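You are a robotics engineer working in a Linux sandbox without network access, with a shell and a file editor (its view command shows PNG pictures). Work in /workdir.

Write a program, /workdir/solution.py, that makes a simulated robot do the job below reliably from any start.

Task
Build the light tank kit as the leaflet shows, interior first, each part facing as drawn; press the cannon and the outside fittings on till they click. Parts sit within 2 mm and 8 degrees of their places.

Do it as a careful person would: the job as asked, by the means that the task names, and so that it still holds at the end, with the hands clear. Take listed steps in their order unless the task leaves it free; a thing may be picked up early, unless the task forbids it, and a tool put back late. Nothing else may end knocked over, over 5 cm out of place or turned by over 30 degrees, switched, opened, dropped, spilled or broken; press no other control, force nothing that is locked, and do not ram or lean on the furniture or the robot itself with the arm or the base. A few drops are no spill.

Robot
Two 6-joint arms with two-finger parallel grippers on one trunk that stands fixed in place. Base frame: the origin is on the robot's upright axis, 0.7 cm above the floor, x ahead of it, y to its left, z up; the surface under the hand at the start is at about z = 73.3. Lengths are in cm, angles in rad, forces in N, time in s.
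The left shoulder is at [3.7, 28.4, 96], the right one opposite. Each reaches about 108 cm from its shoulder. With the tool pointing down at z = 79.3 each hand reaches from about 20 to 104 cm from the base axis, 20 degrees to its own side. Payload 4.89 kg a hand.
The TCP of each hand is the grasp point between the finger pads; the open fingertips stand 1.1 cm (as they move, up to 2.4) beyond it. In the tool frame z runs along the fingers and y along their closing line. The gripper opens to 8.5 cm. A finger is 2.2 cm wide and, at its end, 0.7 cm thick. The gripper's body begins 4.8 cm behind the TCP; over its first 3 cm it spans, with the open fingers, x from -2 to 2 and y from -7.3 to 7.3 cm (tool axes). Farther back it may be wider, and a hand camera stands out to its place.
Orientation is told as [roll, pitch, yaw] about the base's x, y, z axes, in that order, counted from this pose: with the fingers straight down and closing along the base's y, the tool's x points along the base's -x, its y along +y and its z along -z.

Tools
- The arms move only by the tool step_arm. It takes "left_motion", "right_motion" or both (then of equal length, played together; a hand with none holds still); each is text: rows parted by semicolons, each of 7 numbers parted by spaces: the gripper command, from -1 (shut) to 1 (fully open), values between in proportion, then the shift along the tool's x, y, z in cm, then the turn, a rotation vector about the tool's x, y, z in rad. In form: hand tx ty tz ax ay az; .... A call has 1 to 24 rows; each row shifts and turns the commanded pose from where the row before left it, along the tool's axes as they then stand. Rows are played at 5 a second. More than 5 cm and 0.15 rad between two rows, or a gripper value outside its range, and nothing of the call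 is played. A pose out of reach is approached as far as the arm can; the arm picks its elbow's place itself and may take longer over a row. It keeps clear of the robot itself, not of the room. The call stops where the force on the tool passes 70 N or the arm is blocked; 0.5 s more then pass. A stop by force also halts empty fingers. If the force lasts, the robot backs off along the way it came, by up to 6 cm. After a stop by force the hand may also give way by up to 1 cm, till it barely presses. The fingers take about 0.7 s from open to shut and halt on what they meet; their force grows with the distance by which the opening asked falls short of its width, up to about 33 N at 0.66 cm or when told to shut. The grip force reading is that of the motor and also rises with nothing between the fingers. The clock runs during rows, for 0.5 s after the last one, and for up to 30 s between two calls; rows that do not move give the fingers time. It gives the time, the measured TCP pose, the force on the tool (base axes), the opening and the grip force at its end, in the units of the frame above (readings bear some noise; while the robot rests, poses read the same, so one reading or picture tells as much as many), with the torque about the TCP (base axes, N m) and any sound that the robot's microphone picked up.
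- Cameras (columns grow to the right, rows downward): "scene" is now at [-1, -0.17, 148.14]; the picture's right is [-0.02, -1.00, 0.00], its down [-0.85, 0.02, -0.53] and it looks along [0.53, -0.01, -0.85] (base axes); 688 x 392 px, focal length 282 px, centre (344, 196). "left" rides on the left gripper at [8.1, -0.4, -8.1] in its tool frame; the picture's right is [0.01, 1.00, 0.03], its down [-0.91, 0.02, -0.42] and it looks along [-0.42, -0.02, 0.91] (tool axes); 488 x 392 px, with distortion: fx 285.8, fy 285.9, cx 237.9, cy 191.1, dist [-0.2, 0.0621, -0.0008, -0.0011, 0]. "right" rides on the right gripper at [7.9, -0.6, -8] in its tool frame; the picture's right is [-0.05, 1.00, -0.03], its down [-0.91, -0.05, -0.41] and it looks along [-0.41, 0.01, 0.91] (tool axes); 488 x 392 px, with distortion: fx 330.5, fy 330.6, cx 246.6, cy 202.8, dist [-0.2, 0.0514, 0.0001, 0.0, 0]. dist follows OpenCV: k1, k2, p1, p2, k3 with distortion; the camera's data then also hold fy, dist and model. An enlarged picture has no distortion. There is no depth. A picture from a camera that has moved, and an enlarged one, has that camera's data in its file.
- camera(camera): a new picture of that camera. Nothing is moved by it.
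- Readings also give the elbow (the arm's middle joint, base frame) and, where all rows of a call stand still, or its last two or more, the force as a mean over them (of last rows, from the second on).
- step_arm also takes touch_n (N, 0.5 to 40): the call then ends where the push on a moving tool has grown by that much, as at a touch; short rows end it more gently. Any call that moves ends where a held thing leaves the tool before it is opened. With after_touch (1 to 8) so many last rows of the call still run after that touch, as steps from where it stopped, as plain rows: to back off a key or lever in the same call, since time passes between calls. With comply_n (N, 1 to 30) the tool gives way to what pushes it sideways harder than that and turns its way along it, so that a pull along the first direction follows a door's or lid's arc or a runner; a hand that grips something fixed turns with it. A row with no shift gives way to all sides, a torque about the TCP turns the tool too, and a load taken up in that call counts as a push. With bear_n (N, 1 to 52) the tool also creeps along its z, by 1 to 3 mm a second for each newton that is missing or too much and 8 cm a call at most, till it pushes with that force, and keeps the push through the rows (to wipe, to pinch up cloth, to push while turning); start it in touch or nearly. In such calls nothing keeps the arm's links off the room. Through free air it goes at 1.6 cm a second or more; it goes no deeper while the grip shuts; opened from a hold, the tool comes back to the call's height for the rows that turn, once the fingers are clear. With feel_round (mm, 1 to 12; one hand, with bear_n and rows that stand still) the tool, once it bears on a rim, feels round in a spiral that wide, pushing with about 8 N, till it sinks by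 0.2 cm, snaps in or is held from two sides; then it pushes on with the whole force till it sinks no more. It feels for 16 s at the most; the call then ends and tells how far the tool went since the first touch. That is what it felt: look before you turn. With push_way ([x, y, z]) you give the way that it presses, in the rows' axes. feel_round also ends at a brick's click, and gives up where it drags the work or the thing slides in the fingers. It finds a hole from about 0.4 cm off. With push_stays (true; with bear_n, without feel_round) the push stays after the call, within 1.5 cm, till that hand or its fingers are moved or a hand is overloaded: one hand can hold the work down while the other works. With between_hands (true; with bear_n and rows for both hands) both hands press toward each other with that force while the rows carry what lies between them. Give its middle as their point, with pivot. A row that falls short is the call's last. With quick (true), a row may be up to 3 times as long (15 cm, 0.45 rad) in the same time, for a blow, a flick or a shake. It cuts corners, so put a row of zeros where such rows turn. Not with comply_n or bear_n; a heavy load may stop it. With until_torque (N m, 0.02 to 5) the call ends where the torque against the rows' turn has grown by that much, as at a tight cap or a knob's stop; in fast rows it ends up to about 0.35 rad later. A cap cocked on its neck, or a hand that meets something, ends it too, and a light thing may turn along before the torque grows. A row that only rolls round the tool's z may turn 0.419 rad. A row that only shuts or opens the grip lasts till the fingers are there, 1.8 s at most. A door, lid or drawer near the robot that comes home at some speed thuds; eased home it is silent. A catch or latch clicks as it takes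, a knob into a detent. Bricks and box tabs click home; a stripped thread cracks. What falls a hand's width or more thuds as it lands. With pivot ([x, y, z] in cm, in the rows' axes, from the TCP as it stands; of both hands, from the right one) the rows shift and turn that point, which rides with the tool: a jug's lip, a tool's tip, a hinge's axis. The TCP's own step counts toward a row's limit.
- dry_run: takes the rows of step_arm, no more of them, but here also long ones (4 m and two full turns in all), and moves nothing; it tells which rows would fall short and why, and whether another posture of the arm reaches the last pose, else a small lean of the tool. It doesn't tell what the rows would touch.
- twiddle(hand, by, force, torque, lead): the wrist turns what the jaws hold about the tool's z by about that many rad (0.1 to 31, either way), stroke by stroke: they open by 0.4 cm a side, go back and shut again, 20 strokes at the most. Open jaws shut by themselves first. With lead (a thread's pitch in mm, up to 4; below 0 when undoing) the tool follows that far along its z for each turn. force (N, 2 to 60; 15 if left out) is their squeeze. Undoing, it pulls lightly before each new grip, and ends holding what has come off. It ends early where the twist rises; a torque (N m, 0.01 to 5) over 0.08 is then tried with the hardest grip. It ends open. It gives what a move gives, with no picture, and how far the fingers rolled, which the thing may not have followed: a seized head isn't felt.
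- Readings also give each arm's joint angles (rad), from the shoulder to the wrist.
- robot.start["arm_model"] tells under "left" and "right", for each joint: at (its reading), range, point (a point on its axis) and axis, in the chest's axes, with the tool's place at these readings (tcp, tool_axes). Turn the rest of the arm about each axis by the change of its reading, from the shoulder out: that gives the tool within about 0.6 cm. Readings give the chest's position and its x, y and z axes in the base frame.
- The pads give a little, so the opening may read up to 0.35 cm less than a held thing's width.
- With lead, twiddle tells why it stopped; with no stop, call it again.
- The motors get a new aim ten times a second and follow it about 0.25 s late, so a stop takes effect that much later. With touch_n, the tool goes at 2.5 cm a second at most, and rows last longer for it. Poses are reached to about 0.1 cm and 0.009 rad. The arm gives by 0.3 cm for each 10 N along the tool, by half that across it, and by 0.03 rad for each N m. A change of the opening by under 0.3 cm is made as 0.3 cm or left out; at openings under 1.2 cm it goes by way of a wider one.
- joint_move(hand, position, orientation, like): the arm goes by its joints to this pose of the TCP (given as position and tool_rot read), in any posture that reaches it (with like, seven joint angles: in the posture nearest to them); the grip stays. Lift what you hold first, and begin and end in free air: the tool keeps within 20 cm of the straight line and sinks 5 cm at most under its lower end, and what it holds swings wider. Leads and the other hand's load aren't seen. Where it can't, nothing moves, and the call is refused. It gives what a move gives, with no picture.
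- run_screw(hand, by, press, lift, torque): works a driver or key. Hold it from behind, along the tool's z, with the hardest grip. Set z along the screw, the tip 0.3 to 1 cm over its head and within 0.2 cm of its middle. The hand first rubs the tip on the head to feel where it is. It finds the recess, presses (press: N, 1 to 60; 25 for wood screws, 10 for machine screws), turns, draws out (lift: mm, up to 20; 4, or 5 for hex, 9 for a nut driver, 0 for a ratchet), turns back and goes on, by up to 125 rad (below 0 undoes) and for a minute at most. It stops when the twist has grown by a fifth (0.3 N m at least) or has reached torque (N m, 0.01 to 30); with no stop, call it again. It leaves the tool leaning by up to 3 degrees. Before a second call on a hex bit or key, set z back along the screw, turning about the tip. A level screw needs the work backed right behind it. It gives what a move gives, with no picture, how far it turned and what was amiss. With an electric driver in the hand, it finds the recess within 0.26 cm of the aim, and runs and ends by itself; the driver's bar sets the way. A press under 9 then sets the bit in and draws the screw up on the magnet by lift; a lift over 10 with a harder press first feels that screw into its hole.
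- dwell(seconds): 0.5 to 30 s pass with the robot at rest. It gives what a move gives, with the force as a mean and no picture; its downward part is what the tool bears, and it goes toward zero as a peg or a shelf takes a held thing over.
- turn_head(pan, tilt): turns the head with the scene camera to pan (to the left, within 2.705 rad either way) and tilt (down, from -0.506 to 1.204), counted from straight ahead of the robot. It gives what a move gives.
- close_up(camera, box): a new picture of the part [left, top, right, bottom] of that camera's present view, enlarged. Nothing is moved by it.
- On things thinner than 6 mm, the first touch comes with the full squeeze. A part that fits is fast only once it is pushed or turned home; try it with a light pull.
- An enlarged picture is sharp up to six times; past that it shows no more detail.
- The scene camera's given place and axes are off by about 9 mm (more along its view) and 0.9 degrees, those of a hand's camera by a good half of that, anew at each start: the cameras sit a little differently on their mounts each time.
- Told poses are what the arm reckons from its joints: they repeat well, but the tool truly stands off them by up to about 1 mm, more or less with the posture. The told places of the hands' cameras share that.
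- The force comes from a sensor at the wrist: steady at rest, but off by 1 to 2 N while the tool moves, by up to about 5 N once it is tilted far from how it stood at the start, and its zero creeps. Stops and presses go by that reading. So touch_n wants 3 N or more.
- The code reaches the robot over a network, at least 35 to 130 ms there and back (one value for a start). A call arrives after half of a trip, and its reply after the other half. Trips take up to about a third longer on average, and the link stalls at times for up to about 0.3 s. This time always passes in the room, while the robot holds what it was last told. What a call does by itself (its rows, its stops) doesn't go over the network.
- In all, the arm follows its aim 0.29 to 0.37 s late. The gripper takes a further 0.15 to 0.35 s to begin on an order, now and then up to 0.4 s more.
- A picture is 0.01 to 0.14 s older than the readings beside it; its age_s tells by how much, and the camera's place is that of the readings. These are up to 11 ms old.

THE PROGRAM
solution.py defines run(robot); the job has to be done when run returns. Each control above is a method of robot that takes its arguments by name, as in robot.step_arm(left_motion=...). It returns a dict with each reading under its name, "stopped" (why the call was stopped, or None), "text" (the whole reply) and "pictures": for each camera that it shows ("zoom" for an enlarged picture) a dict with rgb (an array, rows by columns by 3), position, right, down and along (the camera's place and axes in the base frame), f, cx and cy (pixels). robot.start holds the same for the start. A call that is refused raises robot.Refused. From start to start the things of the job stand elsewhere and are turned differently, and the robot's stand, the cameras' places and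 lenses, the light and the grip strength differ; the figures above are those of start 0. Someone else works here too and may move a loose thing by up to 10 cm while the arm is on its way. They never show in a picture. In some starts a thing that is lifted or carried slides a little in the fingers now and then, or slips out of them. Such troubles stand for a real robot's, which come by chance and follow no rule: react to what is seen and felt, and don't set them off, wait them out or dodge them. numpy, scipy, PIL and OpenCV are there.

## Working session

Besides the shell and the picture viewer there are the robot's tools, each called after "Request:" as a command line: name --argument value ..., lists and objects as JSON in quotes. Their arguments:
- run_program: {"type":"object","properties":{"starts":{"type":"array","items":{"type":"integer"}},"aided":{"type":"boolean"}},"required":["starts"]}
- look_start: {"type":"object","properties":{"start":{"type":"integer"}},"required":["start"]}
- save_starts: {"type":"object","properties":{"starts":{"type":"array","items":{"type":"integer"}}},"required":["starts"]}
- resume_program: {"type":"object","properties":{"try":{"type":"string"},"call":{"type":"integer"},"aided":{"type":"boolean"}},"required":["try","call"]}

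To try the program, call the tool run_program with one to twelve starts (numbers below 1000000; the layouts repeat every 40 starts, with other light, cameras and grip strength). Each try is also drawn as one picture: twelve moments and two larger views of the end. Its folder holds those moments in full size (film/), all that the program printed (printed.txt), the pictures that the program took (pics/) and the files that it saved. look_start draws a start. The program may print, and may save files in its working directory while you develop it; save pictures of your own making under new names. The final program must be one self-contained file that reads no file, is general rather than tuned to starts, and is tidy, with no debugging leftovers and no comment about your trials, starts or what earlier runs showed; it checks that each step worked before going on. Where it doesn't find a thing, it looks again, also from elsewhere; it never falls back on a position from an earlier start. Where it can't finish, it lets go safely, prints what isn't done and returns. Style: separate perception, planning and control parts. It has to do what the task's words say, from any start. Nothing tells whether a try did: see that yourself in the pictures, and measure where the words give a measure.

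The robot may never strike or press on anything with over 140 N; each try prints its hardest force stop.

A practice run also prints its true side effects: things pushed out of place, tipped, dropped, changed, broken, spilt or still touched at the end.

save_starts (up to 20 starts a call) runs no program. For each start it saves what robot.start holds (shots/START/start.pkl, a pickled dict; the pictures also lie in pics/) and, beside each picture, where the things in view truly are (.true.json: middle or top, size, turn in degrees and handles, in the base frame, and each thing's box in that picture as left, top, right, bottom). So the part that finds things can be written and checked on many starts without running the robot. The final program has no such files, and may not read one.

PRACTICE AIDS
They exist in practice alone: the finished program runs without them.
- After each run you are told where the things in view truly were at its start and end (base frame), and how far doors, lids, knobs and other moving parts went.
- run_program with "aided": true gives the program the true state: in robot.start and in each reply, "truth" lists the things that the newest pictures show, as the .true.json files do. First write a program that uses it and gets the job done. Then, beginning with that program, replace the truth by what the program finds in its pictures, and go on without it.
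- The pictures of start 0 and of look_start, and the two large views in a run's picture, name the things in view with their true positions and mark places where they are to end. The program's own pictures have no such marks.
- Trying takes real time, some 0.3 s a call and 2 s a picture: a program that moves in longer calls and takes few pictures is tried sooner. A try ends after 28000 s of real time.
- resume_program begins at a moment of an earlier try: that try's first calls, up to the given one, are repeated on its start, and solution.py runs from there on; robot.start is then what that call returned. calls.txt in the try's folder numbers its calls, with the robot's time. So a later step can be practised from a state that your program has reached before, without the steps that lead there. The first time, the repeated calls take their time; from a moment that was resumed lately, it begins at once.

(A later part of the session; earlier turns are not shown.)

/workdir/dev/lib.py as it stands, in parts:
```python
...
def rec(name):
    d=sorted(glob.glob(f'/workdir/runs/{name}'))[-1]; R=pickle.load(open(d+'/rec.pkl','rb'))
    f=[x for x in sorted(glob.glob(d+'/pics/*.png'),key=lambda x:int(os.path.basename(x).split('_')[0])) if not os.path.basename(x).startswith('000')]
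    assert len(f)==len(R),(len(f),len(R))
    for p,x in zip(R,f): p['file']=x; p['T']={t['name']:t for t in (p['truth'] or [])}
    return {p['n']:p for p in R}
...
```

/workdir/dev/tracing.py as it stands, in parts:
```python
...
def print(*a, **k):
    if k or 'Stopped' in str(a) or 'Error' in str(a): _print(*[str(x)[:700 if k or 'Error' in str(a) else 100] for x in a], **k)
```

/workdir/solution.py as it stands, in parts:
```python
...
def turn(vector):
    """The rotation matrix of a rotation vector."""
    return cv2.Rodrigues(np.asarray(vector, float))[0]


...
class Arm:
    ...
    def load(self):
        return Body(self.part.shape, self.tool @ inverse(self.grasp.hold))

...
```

View /workdir/dev/v/fa.png

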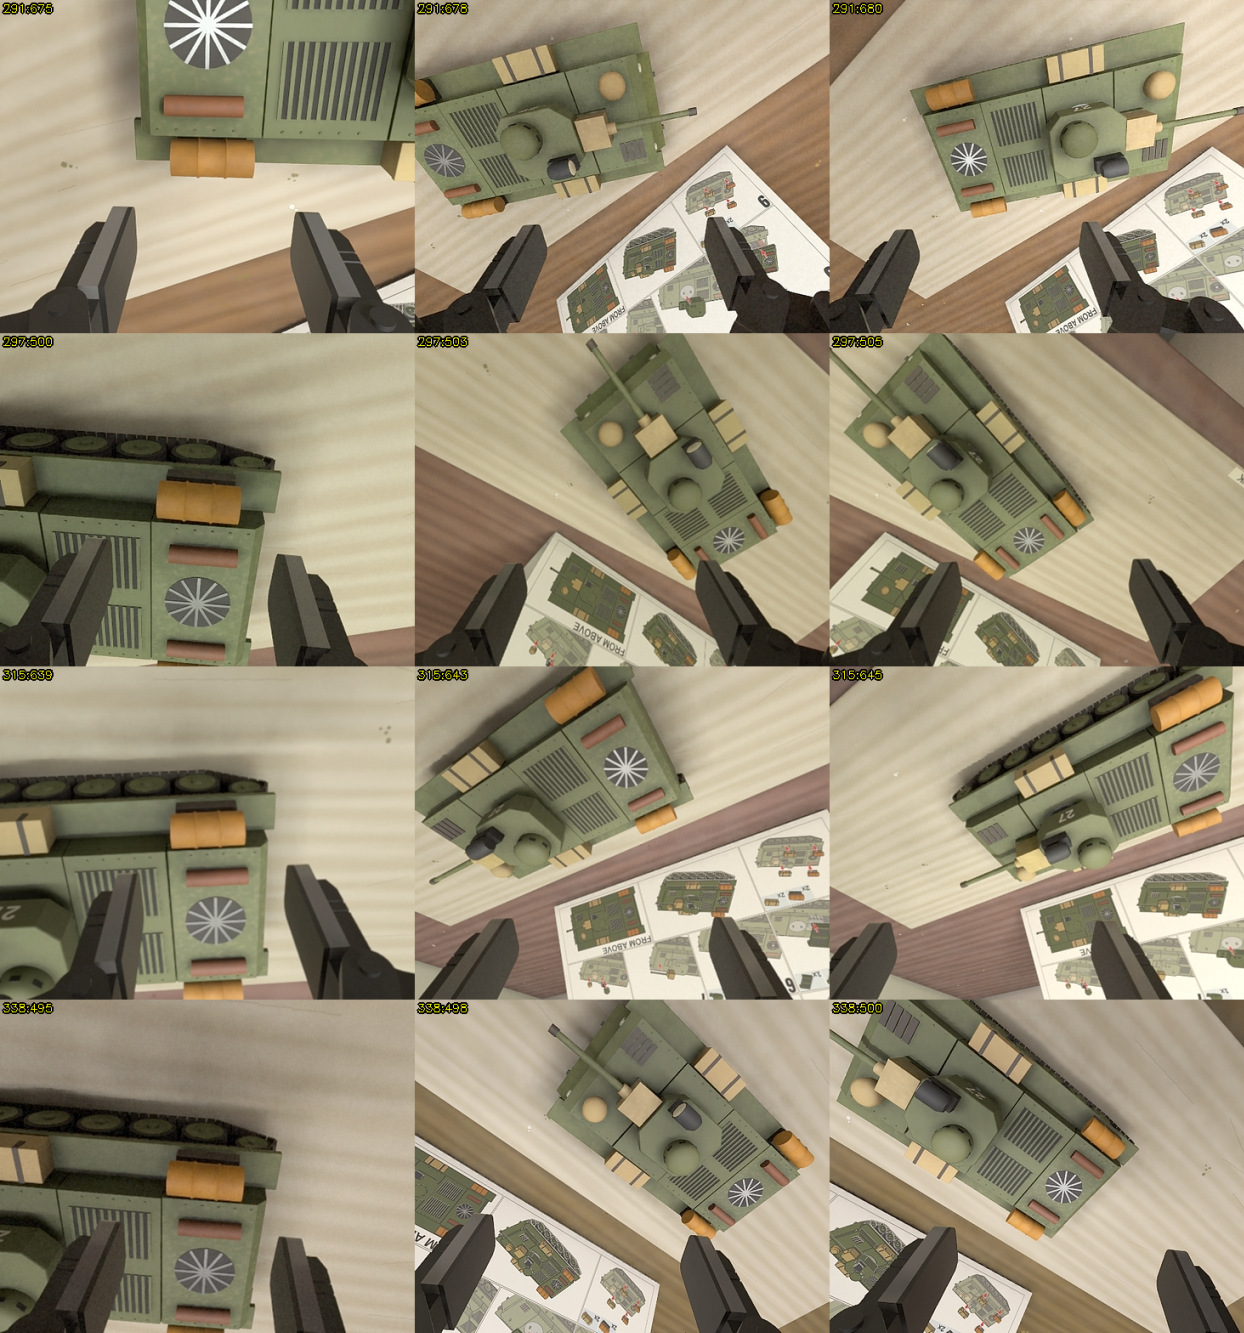

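View /workdir/dev/v/fb.png

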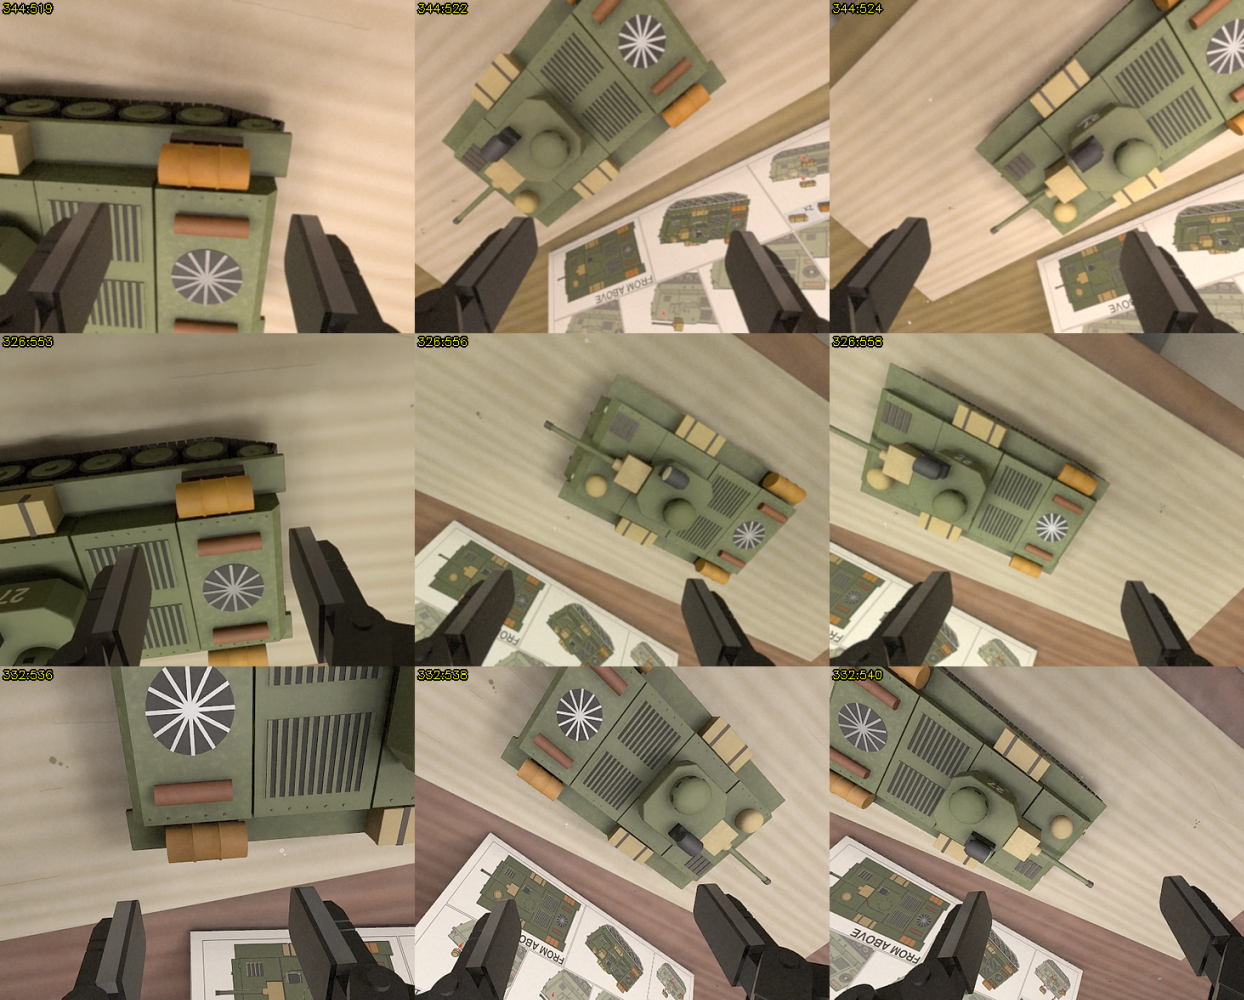

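View /workdir/dev/v/fc.png

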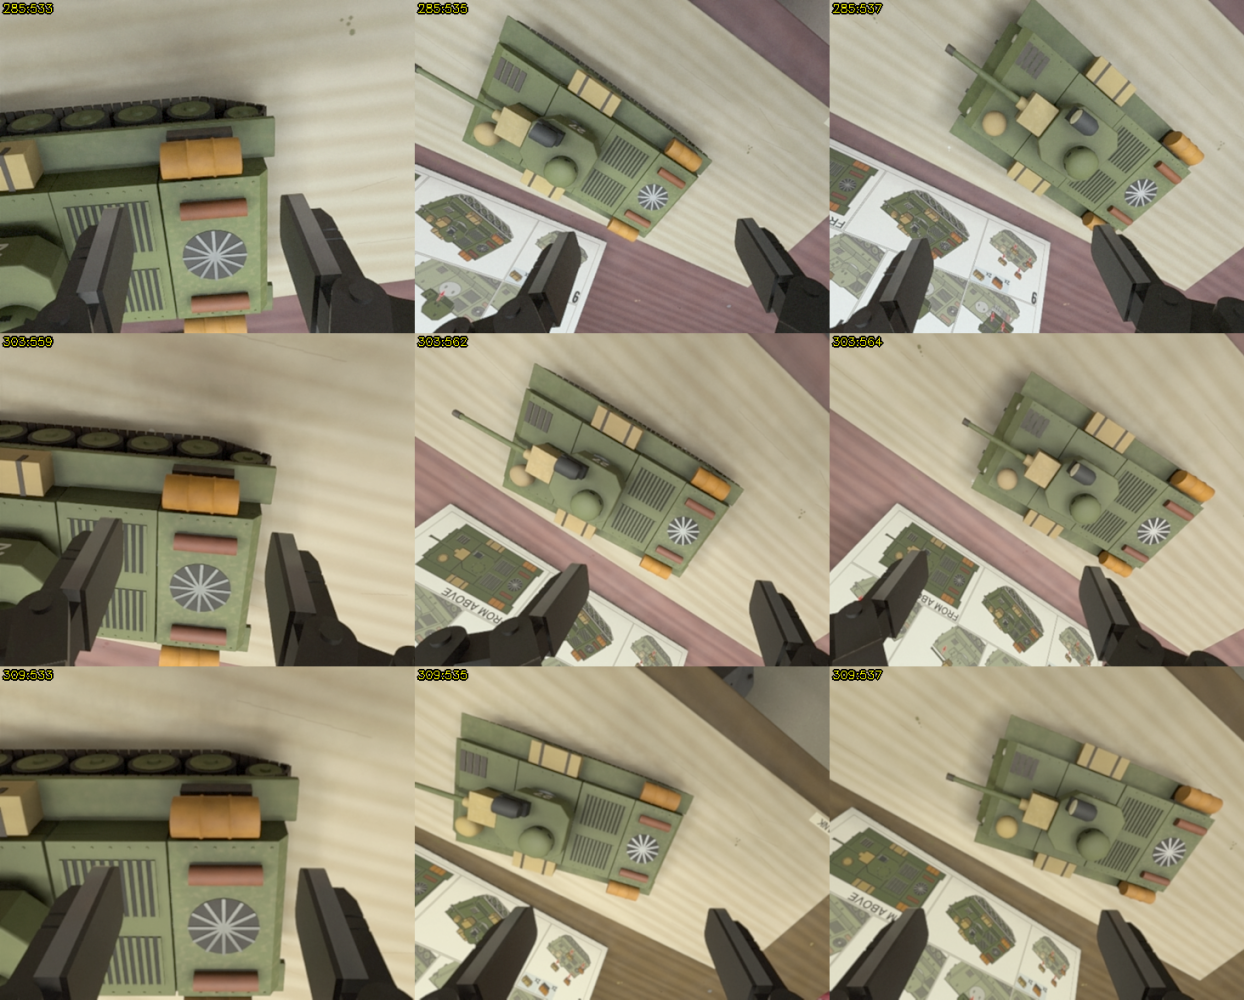

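```bash
cd /workdir; ls runs/068_start344 runs/067_start291; for r in runs/067_*; do echo "== $r"; cat $r/printed.txt; done
cat > dev/t91.py <<'EOF'
import re, numpy as np
T={
326:"tank lower hull middle [43.7, -2.2, 77.9], turned -85.0 degrees; model gearbox middle [44.4, -10.4, 78.6], turned 95.0 degrees; model fuel cell middle [43.0, 7.1, 78.6], turned 94.0 degrees; tank nose deck middle [44.3, -10.0, 80.9], turned -85.0 degrees; tank turret deck middle [43.9, -4.3, 80.9], turned -85.0 degrees; tank grille deck middle [43.4, 1.2, 80.6], turned -85.0 degrees; tank exhaust deck middle [43.0, 6.4, 81.0], turned -86.0 degrees; tank turret middle [43.9, -5.3, 83.1], turned -86.0 degrees; model cannon middle [44.4, -11.9, 82.9], turned -86.0 degrees; tank cupola middle [44.6, -3.2, 84.9], turned 50.0 degrees; model searchlight middle [42.3, -5.7, 85.1], turned -86.0 degrees; round tank hatch middle [47.2, -10.2, 82.1], turned 1.0 degrees; model locker middle [38.3, -4.7, 80.5], turned 95.0 degrees; model fuel drum middle [37.4, 5.4, 80.9], turned -86.0 degrees; model locker middle [49.5, -3.8, 80.5], turned 95.0 degrees; model fuel drum middle [48.7, 6.3, 80.9], turned -86.0 degrees",
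332:"tank lower hull middle [52.5, -11.9, 77.8], turned 77.0 degrees; model gearbox middle [54.3, -3.6, 78.6], turned 77.0 degrees; model radiator middle [50.8, -19.3, 78.7], turned -103.0 degrees; tank nose deck middle [54.2, -4.0, 81.0], turned 77.0 degrees; tank turret deck middle [52.9, -9.8, 81.0], turned 77.0 degrees; tank grille deck middle [51.7, -15.3, 80.7], turned 77.0 degrees; tank exhaust deck middle [50.6, -20.6, 81.0], turned 77.0 degrees; tank turret middle [53.1, -8.8, 83.2], turned 77.0 degrees; model cannon middle [54.6, -2.2, 83.1], turned 78.0 degrees; tank cupola middle [51.8, -10.7, 85.1], turned 167.0 degrees; model searchlight middle [54.8, -9.0, 85.4], turned 78.0 degrees; round tank hatch middle [51.5, -2.9, 82.2], turned 42.0 degrees; model locker middle [47.3, -8.5, 80.6], turned -103.0 degrees; model fuel drum middle [45.0, -18.8, 81.0], turned 78.0 degrees; model locker middle [58.7, -11.1, 80.6], turned 78.0 degrees; model fuel drum middle [56.4, -21.3, 81.0], turned -103.0 degrees",
338:"tank lower hull middle [51.2, -0.1, 77.6], turned -92.0 degrees; model gearbox middle [50.8, -7.9, 78.3], turned 88.0 degrees; model seat middle [51.0, -4.9, 78.5], turned -93.0 degrees; model fuel cell middle [51.6, 8.8, 78.3], turned -92.0 degrees; tank nose deck middle [50.8, -7.6, 80.5], turned -93.0 degrees; tank turret deck middle [51.1, -2.0, 80.5], turned -92.0 degrees; tank grille deck middle [51.3, 3.1, 80.2], turned -93.0 degrees; tank exhaust deck middle [51.5, 8.1, 80.6], turned -92.0 degrees; tank turret middle [51.0, -3.1, 82.6], turned -92.0 degrees; model cannon middle [50.8, -9.3, 82.5], turned -92.0 degrees; tank cupola middle [51.9, -1.1, 84.3], turned -92.0 degrees; model searchlight middle [49.4, -3.2, 84.6], turned -92.0 degrees; round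 tank hatch middle [53.5, -8.2, 81.7], turned -47.0 degrees; model locker middle [56.5, -2.3, 80.1], turned 88.0 degrees; model fuel drum middle [56.9, 7.4, 80.5], turned 87.0 degrees; model locker middle [45.7, -1.8, 80.1], turned -93.0 degrees",
344:"tank lower hull middle [52.2, 5.1, 77.5], turned -76.0 degrees; model gearbox middle [54.3, -3.5, 78.3], turned 104.0 degrees; model seat middle [53.5, -0.2, 78.5], turned -76.0 degrees; shell bin middle [52.5, 3.9, 78.4], turned 104.0 degrees; model radiator middle [50.2, 12.8, 78.4], turned 104.0 degrees; tank nose deck middle [54.2, -3.0, 80.7], turned -76.0 degrees; tank turret deck middle [52.7, 3.0, 80.7], turned -76.0 degrees; tank grille deck middle [51.3, 8.6, 80.4], turned -76.0 degrees; tank exhaust deck middle [49.9, 14.1, 80.8], turned -76.0 degrees; tank turret middle [53.0, 1.9, 83.1], turned -77.0 degrees; model cannon middle [54.5, -5.0, 82.9], turned -78.0 degrees; tank cupola middle [53.4, 4.3, 85.0], turned 104.0 degrees; model searchlight middle [51.3, 1.3, 85.3], turned -76.0 degrees; round tank hatch middle [57.2, -2.8, 82.0], turned 40.0 degrees; model locker middle [46.8, 1.5, 80.3], turned 104.0 degrees; model fuel drum middle [44.1, 12.1, 80.8], turned 104.0 degrees"}
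rows={}
for k,t in T.items():
    it=[(m[0].strip(),np.array(eval(m[1])),float(m[2])) for m in re.findall(r'([a-z ]+) middle (\[.*?\]), turned (\S+) degrees',t)]
    h,yaw=it[0][1],it[0][2]
    d={n:p for n,p,_ in it}
    ax=d['tank nose deck']-d['tank exhaust deck']; a=np.arctan2(ax[1],ax[0]); s=np.hypot(*ax[:2])/16.5
    R=np.array([[np.cos(a),np.sin(a),0],[-np.sin(a),np.cos(a),0],[0,0,1]])
    for n,p,y in it[1:]:
        q=R@(p-h)/s
        if 'locker' in n or 'drum' in n: n+=' L' if q[1]>0 else ' R'
        rows.setdefault(n,[]).append('%d:(%5.2f %5.2f %4.2f %4d)'%(k,*q,(y-yaw+90)%360-90))
for n,r in rows.items(): print('%-20s'%n,' '.join(r))
EOF
python dev/t91.py
```

```text
runs/067_start291:
calls.txt
film
film.png
pics
printed.txt
solution.py

runs/068_start344:
calls.txt
film
film.png
pics
printed.txt
solution.py
== runs/067_start285
== runs/067_start291
turret deck: it has moved
searchlight: it has slipped from the fingers
cupola: it has slipped from the fingers
== runs/067_start297
== runs/067_start303
== runs/067_start309
== runs/067_start315
nose deck: it has slipped from the fingers
model gearbox        326:( 8.25  0.05 0.70  180) 332:( 8.25  0.00 0.78    0) 338:( 8.20 -0.05 0.73  180) 344:( 8.28 -0.06 0.75  180)
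model fuel cell      326:(-9.35  0.04 0.70  179) 338:(-9.35  0.00 0.73    0)
tank nose deck       326:( 7.85 -0.02 3.01    0) 332:( 7.85  0.01 3.11    0) 338:( 7.89 -0.07 3.04   -1) 344:( 7.81 -0.03 2.99    0)
tank turret deck     326:( 2.12  0.03 3.01    0) 332:( 2.08  0.05 3.11    0) 338:( 2.00 -0.02 3.04    0) 344:( 2.02 -0.03 2.99    0)
tank grille deck     326:(-3.42 -0.03 2.71    0) 332:(-3.39  0.06 2.82    0) 338:(-3.36 -0.04 2.73   -1) 344:(-3.38 -0.02 2.71    0)
tank exhaust deck    326:(-8.65 -0.02 3.11   -1) 332:(-8.65  0.01 3.11    0) 338:(-8.61 -0.07 3.15    0) 344:(-8.69 -0.03 3.09    0)
tank turret          326:( 3.12 -0.05 5.22   -1) 332:( 3.07  0.07 5.25    0) 338:( 3.16 -0.07 5.25    0) 344:( 3.09 -0.00 5.24   -1)
model cannon         326:( 9.75 -0.07 5.01   -1) 332:( 9.64  0.00 5.15    1) 338:( 9.67  0.01 5.14    0) 344:( 9.69 -0.22 5.05   -2)
tank cupola          326:( 1.07  0.82 7.02  135) 332:( 1.00  0.91 7.09   90) 338:( 1.02  0.78 7.03    0) 344:( 1.00  0.91 7.02  180)
model searchlight    326:( 3.39 -1.68 7.22   -1) 332:( 3.23 -1.59 7.38    1) 338:( 3.34 -1.74 7.35    0) 344:( 3.24 -1.68 7.30    0)
round tank hatch     326:( 8.28  2.87 4.21   86) 332:( 8.34  2.80 4.27  -35) 338:( 8.39  2.79 4.30   45) 344:( 8.31  2.73 4.21  116)
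model locker R       326:( 2.07 -5.60 2.61  180) 332:( 2.04 -5.72 2.72    1) 338:( 2.04 -5.69 2.62   -1) 344:( 2.03 -5.72 2.62  180)
model fuel drum R    326:(-8.10 -5.70 3.01   -1) 332:(-8.12 -5.64 3.11  180) 344:(-8.20 -5.75 3.09  180)
model locker L       326:( 2.06  5.67 2.61  180) 332:( 2.16  5.64 2.72  180) 338:( 2.06  5.66 2.62  180)
model fuel drum L    326:(-8.10  5.67 3.01   -1) 332:(-8.09  5.70 3.11    1) 338:(-8.13  5.63 3.04  179)
model radiator       332:(-7.38  0.09 0.87  180) 344:(-7.44 -0.06 0.84  180)
model seat           338:( 5.04  0.01 0.94   -1) 344:( 5.11 -0.03 0.94    0)
shell bin            344:( 1.16 -0.00 0.84  180)
```

```bash
cd /workdir; grep -n -i "turret\b\|cannon" solution.py | cut -c1-200; cat dev/chk.py; wc -l dev/src/*
```

```text
444:def cannon_solids():
508:# The heights of the hull's floor and rim, of the decks' top and of the turret's roof.
518:         Kind('turret deck', turret_deck_solids, ((2.4, 0, RIM),), rivets=(-2.1, 1.7)),
521:         Kind('turret', turret_solids, ((2.5, 0, DECKS),)),
522:         Kind('cannon', cannon_solids, ((6.5, 0, DECKS + 0.6),), clicks_onto='turret'),
523:         Kind('searchlight', searchlight_solids, ((3.65, -1.7, ROOF),), clicks_onto='turret'),
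524:         Kind('cupola', cupola_solids, ((1.3, 0.9, ROOF),), symmetry=8, clicks_onto='turret'),
# last true pose of each part after it was built in, against its seat
from lib import *
TN2={v:k for k,v in TN.items()}
for g in sys.argv[1:]:
  for d in sorted(glob.glob('/workdir/runs/'+g)):
    try: R=pickle.load(open(d+'/rec.pkl','rb'))
    except Exception: continue
    R=[p for p in R if p['state'] and p['state']['parts'] and p['truth']]
    if not R: continue
    parts=kit_parts(R[-1]['state']['size']); last={}
    for p in R:
        T=p['truth']; h=[t for t in T if t['name']=='tank lower hull']
        if not h: continue
        H=p['state']['h']
        for k,(part,(_,bi)) in enumerate(zip(parts,p['state']['parts'])):
            c=[t for t in T if t['name']==TN[part.kind.name]]
            if not bi or not c: continue
            want=apply(part.seat,part.shape.middle)
            Rz=turn(Z*heading(H[:3,0])); hm=Shape(hull_solids()).middle*R[-1]['state']['size'] if 'hm' not in dir() else hm
            e=min(((np.array(t['centre'])-h[0]['centre'])@Rz+hm-want for t in c),key=np.linalg.norm)
            t=min(c,key=lambda t:np.linalg.norm((np.array(t['centre'])-h[0]['centre'])@Rz+hm-want))
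            if np.linalg.norm(e)>4 and part.kind.name in('crate','drum'): continue
            per=360/part.kind.symmetry if part.kind.name!='hatch' else 1e-3
            last[k]=(part.kind.name,e,(t['yaw']-h[0]['yaw']+per/2)%per-per/2,t['tilt'])
    del hm
    print(os.path.basename(d),len(last),'; '.join('%s %s yaw%.0f tilt%d'%(n,e.round(2),y,t) for n,e,y,t in last.values() if np.abs(e[:2]).max()>.24 or abs(y)>3 or t>3))
   297 dev/src/a_geometry.py
    37 dev/src/b_solids.py
   144 dev/src/c_shapes.py
   178 dev/src/d_kit.py
    91 dev/src/e_robot.py
   199 dev/src/f_fitting.py
   357 dev/src/g_finding.py
   119 dev/src/gg_strays.py
   133 dev/src/h_room.py
   239 dev/src/i_motion.py
   344 dev/src/j_grasping.py
   183 dev/src/k_control.py
   434 dev/src/l_job.py
  2755 total
```

View /workdir/runs/068_start344/film.png

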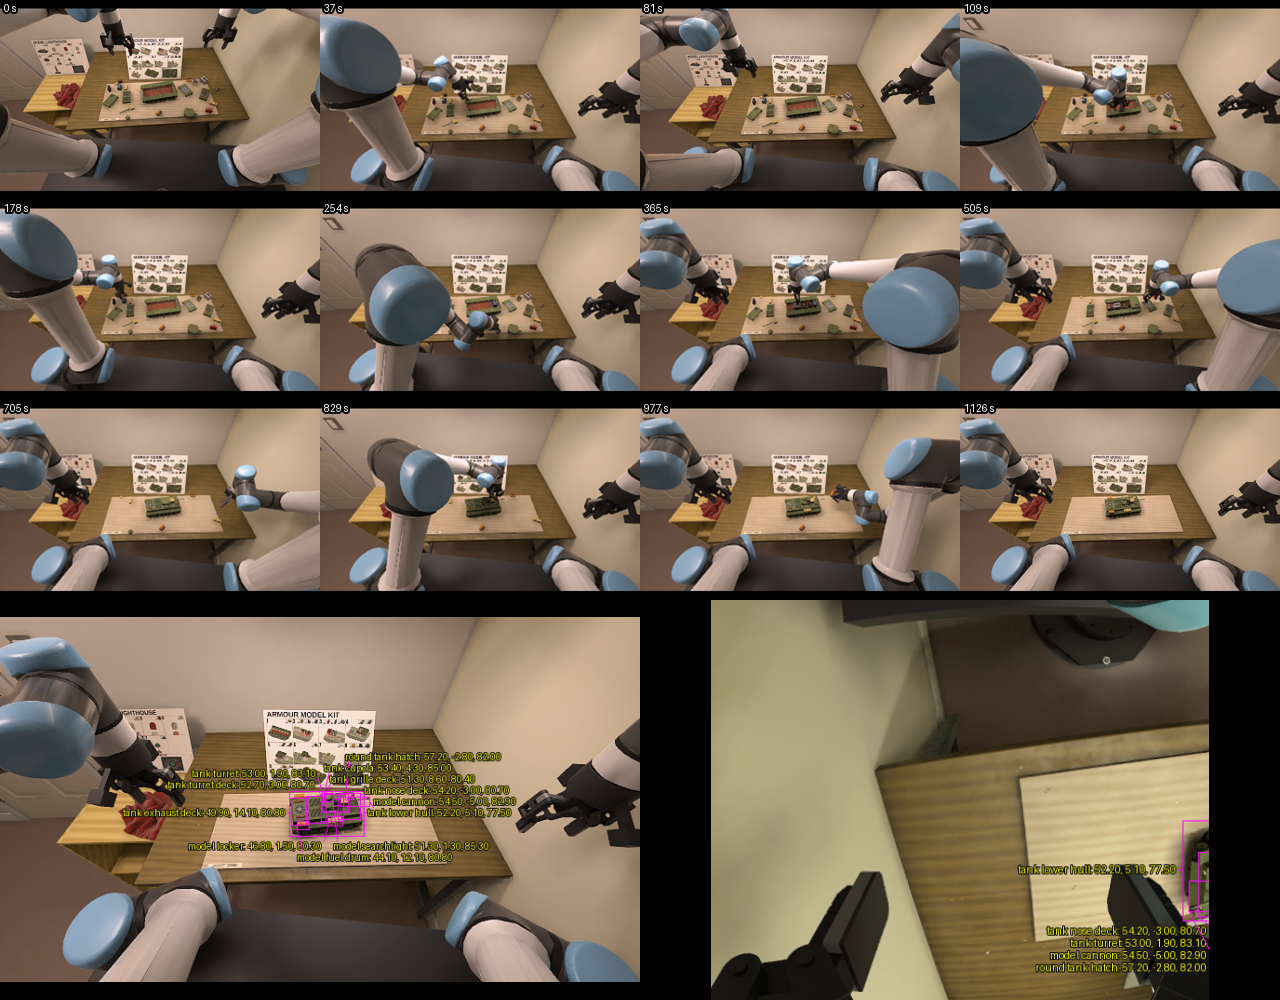

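```bash
cd /workdir/dev; cat > t92.py <<'EOF'
from lib import *
P=np.array([(52.2,5.1),(54.3,-3.5),(53.5,-.2),(52.5,3.9),(50.2,12.8),(54.2,-3),(52.7,3),(51.3,8.6),(49.9,14.1)])
m=P.mean(0); u=np.linalg.svd(P-m)[2][0]; u*=np.sign(u[0]); n=np.array([-u[1],u[0]])
c=np.array([54.5,-5.0]); t=np.array([53.0,1.9])
print('344 hull axis',np.degrees(np.arctan2(u[1],u[0])).round(2),'cannon middle off hull line',((c-m)@n).round(2),'turret',((t-m)@n).round(2))
a=np.radians(-77); print('   off turret line',((c-t)@[-np.sin(a),np.cos(a)]).round(2))
a=np.radians(-78); print('   cannon peg off hull line',((c-3.55*1.07*np.array([np.cos(a),np.sin(a)])-m)@n).round(2))
out=[]
for d in sorted(glob.glob('/workdir/runs/0[3-6]*')):
    try: R=pickle.load(open(d+'/rec.pkl','rb'))
    except Exception: continue
    for p in R[::-1][:12]:
        T={t['name']:t for t in p.get('truth') or []}
        if all(k in T for k in('tank lower hull','tank turret','model cannon')):
            h,t,c=T['tank lower hull'],T['tank turret'],T['model cannon']
            if np.linalg.norm(np.subtract(c['centre'],t['centre']))>8 or c['centre'][2]-h['centre'][2]<4: break
            f=lambda o:(np.subtract(c['centre'],o['centre'])@turn(Z*np.radians(o['yaw'])))[1]
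            w=lambda x:(x+180)%360-180
            out.append((f(h),f(t),w(t['yaw']-h['yaw']),w(c['yaw']-t['yaw']))); last=(h,c); break
    del R
o=np.array(out); print(len(o)); print(last)
for k,nm in enumerate(['vs hull','vs turret','turret yaw','cannon-turret yaw']): print(nm,np.percentile(np.abs(o[:,k]),[50,75,90,95,100]).round(2))
EOF
timeout 400 python t92.py; sed -n 425,456p ../solution.py; sed -n 1,434p src/l_job.py | grep -n "def " 
```

```text
344 hull axis -75.89 cannon middle off hull line -0.2 turret 0.03
   off turret line -0.09
   cannon peg off hull line -0.06
45
({'name': 'tank lower hull', 'centre': [48.1, -0.1, 76.6], 'size': [25.5, 14.3, 5.3], 'yaw': -157.0, 'tilt': 0, 'foot_top_z': [74.0, 79.2]}, {'name': 'model cannon', 'centre': [38.5, -4.2, 82.1], 'size': [10.1, 2.7, 1.9], 'yaw': -156.0, 'tilt': 0, 'foot_top_z': [81.1, 83.0]})
vs hull [0.07 0.1  0.12 0.14 0.18]
vs turret [0.05 0.07 0.1  0.12 0.15]
turret yaw [0. 1. 1. 1. 1.]
cannon-turret yaw [0. 1. 1. 1. 2.]

def exhaust_deck_solids():
    plate = wedge('green', [(-2.65, 1.2), (-2.15, 1.8), (2.65, 1.8), (2.65, 1.2)], 4.7)
    spoke = block('steel', 1.7, 0.075, (1.8, 1.9))
    return [plate, *rails(2.65), block('green', (-2.65, -2.05), 3.5, (0, 1.2)),
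            rod('black', 1.7, 1.8, 1.81, facets=36).at(x=0.25),
            *(spoke.moved(pose(turn(Z * k * np.pi / 6), (0.25, 0, 0))) for k in range(6)),
            *(rod('rust', 0.45, -1.45, 1.75, X).at(y=side * 3.2, z=2.1) for side in SIDES)]


def turret_solids():
    corners = [(x, side * y) for side in SIDES
               for x, y in ((-3.26, 1.78), (-2.3, 2.76), (1.51, 2.76), (2.79, 1.59))]
    return [Solid('green', [(x, y, z) for x, y in corners for z in (0.72, 2.67)]),
            block('green', 2.3, 1.8, (0, 0.72)), block('green', (2.0, 5.19), 1.4, (0.03, 0.6)),
            peg(-1.2, 0.91, 2.7), peg(0.6, -1.69, 2.7), peg(1.7, -1.69, 2.7),
            *(peg(4.0, side * 0.65, 0.6) for side in SIDES), *holes(1.3, 0)]


def cannon_solids():
    barrel = [rod('tan', 0.45, 1.15, 1.85, X), rod('green', 0.26, 1.85, 7.85, X),
              rod('iron', 0.31, 7.85, 8.45, X)]
    return [block('tan', 1.15, 1.3, (0, 1.8)), *(piece.at(z=1.12) for piece in barrel), *holes(0, 0.65)]


def cupola_solids():
    window = block('black', (1.3, 1.38), 0.24, (0.58, 0.92))
    return [lathe('green', [(1.35, 0), (1.35, 1.11), (1.05, 1.45), (0.5, 1.6)], facets=32), *holes(0, 0),
            *(window.moved(pose(turn(Z * k * np.pi / 4))) for k in range(8))]


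def searchlight_solids():
14:    def __init__(self, robot):
21:    def build(self):
41:    def give_up(self, part):
47:    def get_bearings(self):
57:    def work_on(self, part):
69:    def uncover(self, part):
80:    def move_once(self, part):
99:    def empty_hands(self):
107:    def withdraw(self):
113:    def other(self, side):
116:    def choose_rests(self, away_from):
119:    def hindrances(self):
124:    def travel(self, arm, goal, opening=None):
142:    def send_arms(self, goals):
146:    def take_turn(self, side):
154:    def survey(self):
170:    def clear_the_view(self):
174:    def calibrate_cameras(self):
193:    def calibrate_fingers(self, opening=4.5):
209:    def take_stock(self):
222:    def note(self, sightings):
231:    def look_closely(self, target, radius, looks):
244:    def inspect(self, part, target, radius, likely=True):
269:    def find(self, part):
271:        def is_round(spot, likely):
275:        def is_there():
292:    def review(self):
304:    def last_look(self, arm, part):
311:    def pull_in_grip(self, arm, drag):
317:    def pull_by_top(self, arm, drag):
327:    def pick_up(self, arm, carry):
341:    def set_down(self, arm, carry):
351:    def sight_load_and_tank(self, arm, point, reaches):
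364:    def seat(self, arm, carry):
370:        def tool_at(offset):
373:        def height():
376:        def is_on_pegs():
406:    def press_on(self, part):
423:def run(robot):
```

```bash
cd /workdir; md5sum solution.py runs/067_*/solution.py runs/068_*/solution.py | cut -c1-32 | sort | uniq -c; python -c "import ast;ast.parse(open('solution.py').read());print('parses')"; grep -n -i "truth\|open(\|pickle\|imwrite\|\.save(\|DEV\b\|TODO" solution.py; grep -n "^import\|^from" solution.py; tail -14 solution.py
```

```text
     11 517dc010b443246a56bd4f2228def66f
parses
6:import heapq
7:import itertools
8:import re
9:from collections import namedtuple
10:from contextlib import suppress
11:from copy import copy
12:from dataclasses import dataclass, field, replace
13:from functools import cached_property, lru_cache
15:import cv2
16:import numpy as np
17:from scipy.ndimage import maximum_filter1d
18:from scipy.optimize import least_squares
19:from scipy.spatial import ConvexHull
20:from scipy.spatial.transform import Rotation


def run(robot):
    builder = Builder(robot)
    try:
        builder.build()
    except Exception as reason:
        print(f'Stopped: {reason}.')
        if builder.world:
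            with suppress(*builder.setbacks):
                builder.withdraw()
    parts = builder.world and builder.world.parts or kit_parts(1.0)
    if left := [part.kind.name for part in parts if not part.built_in]:
        print(f'Not built in: {", ".join(left)}.')
```

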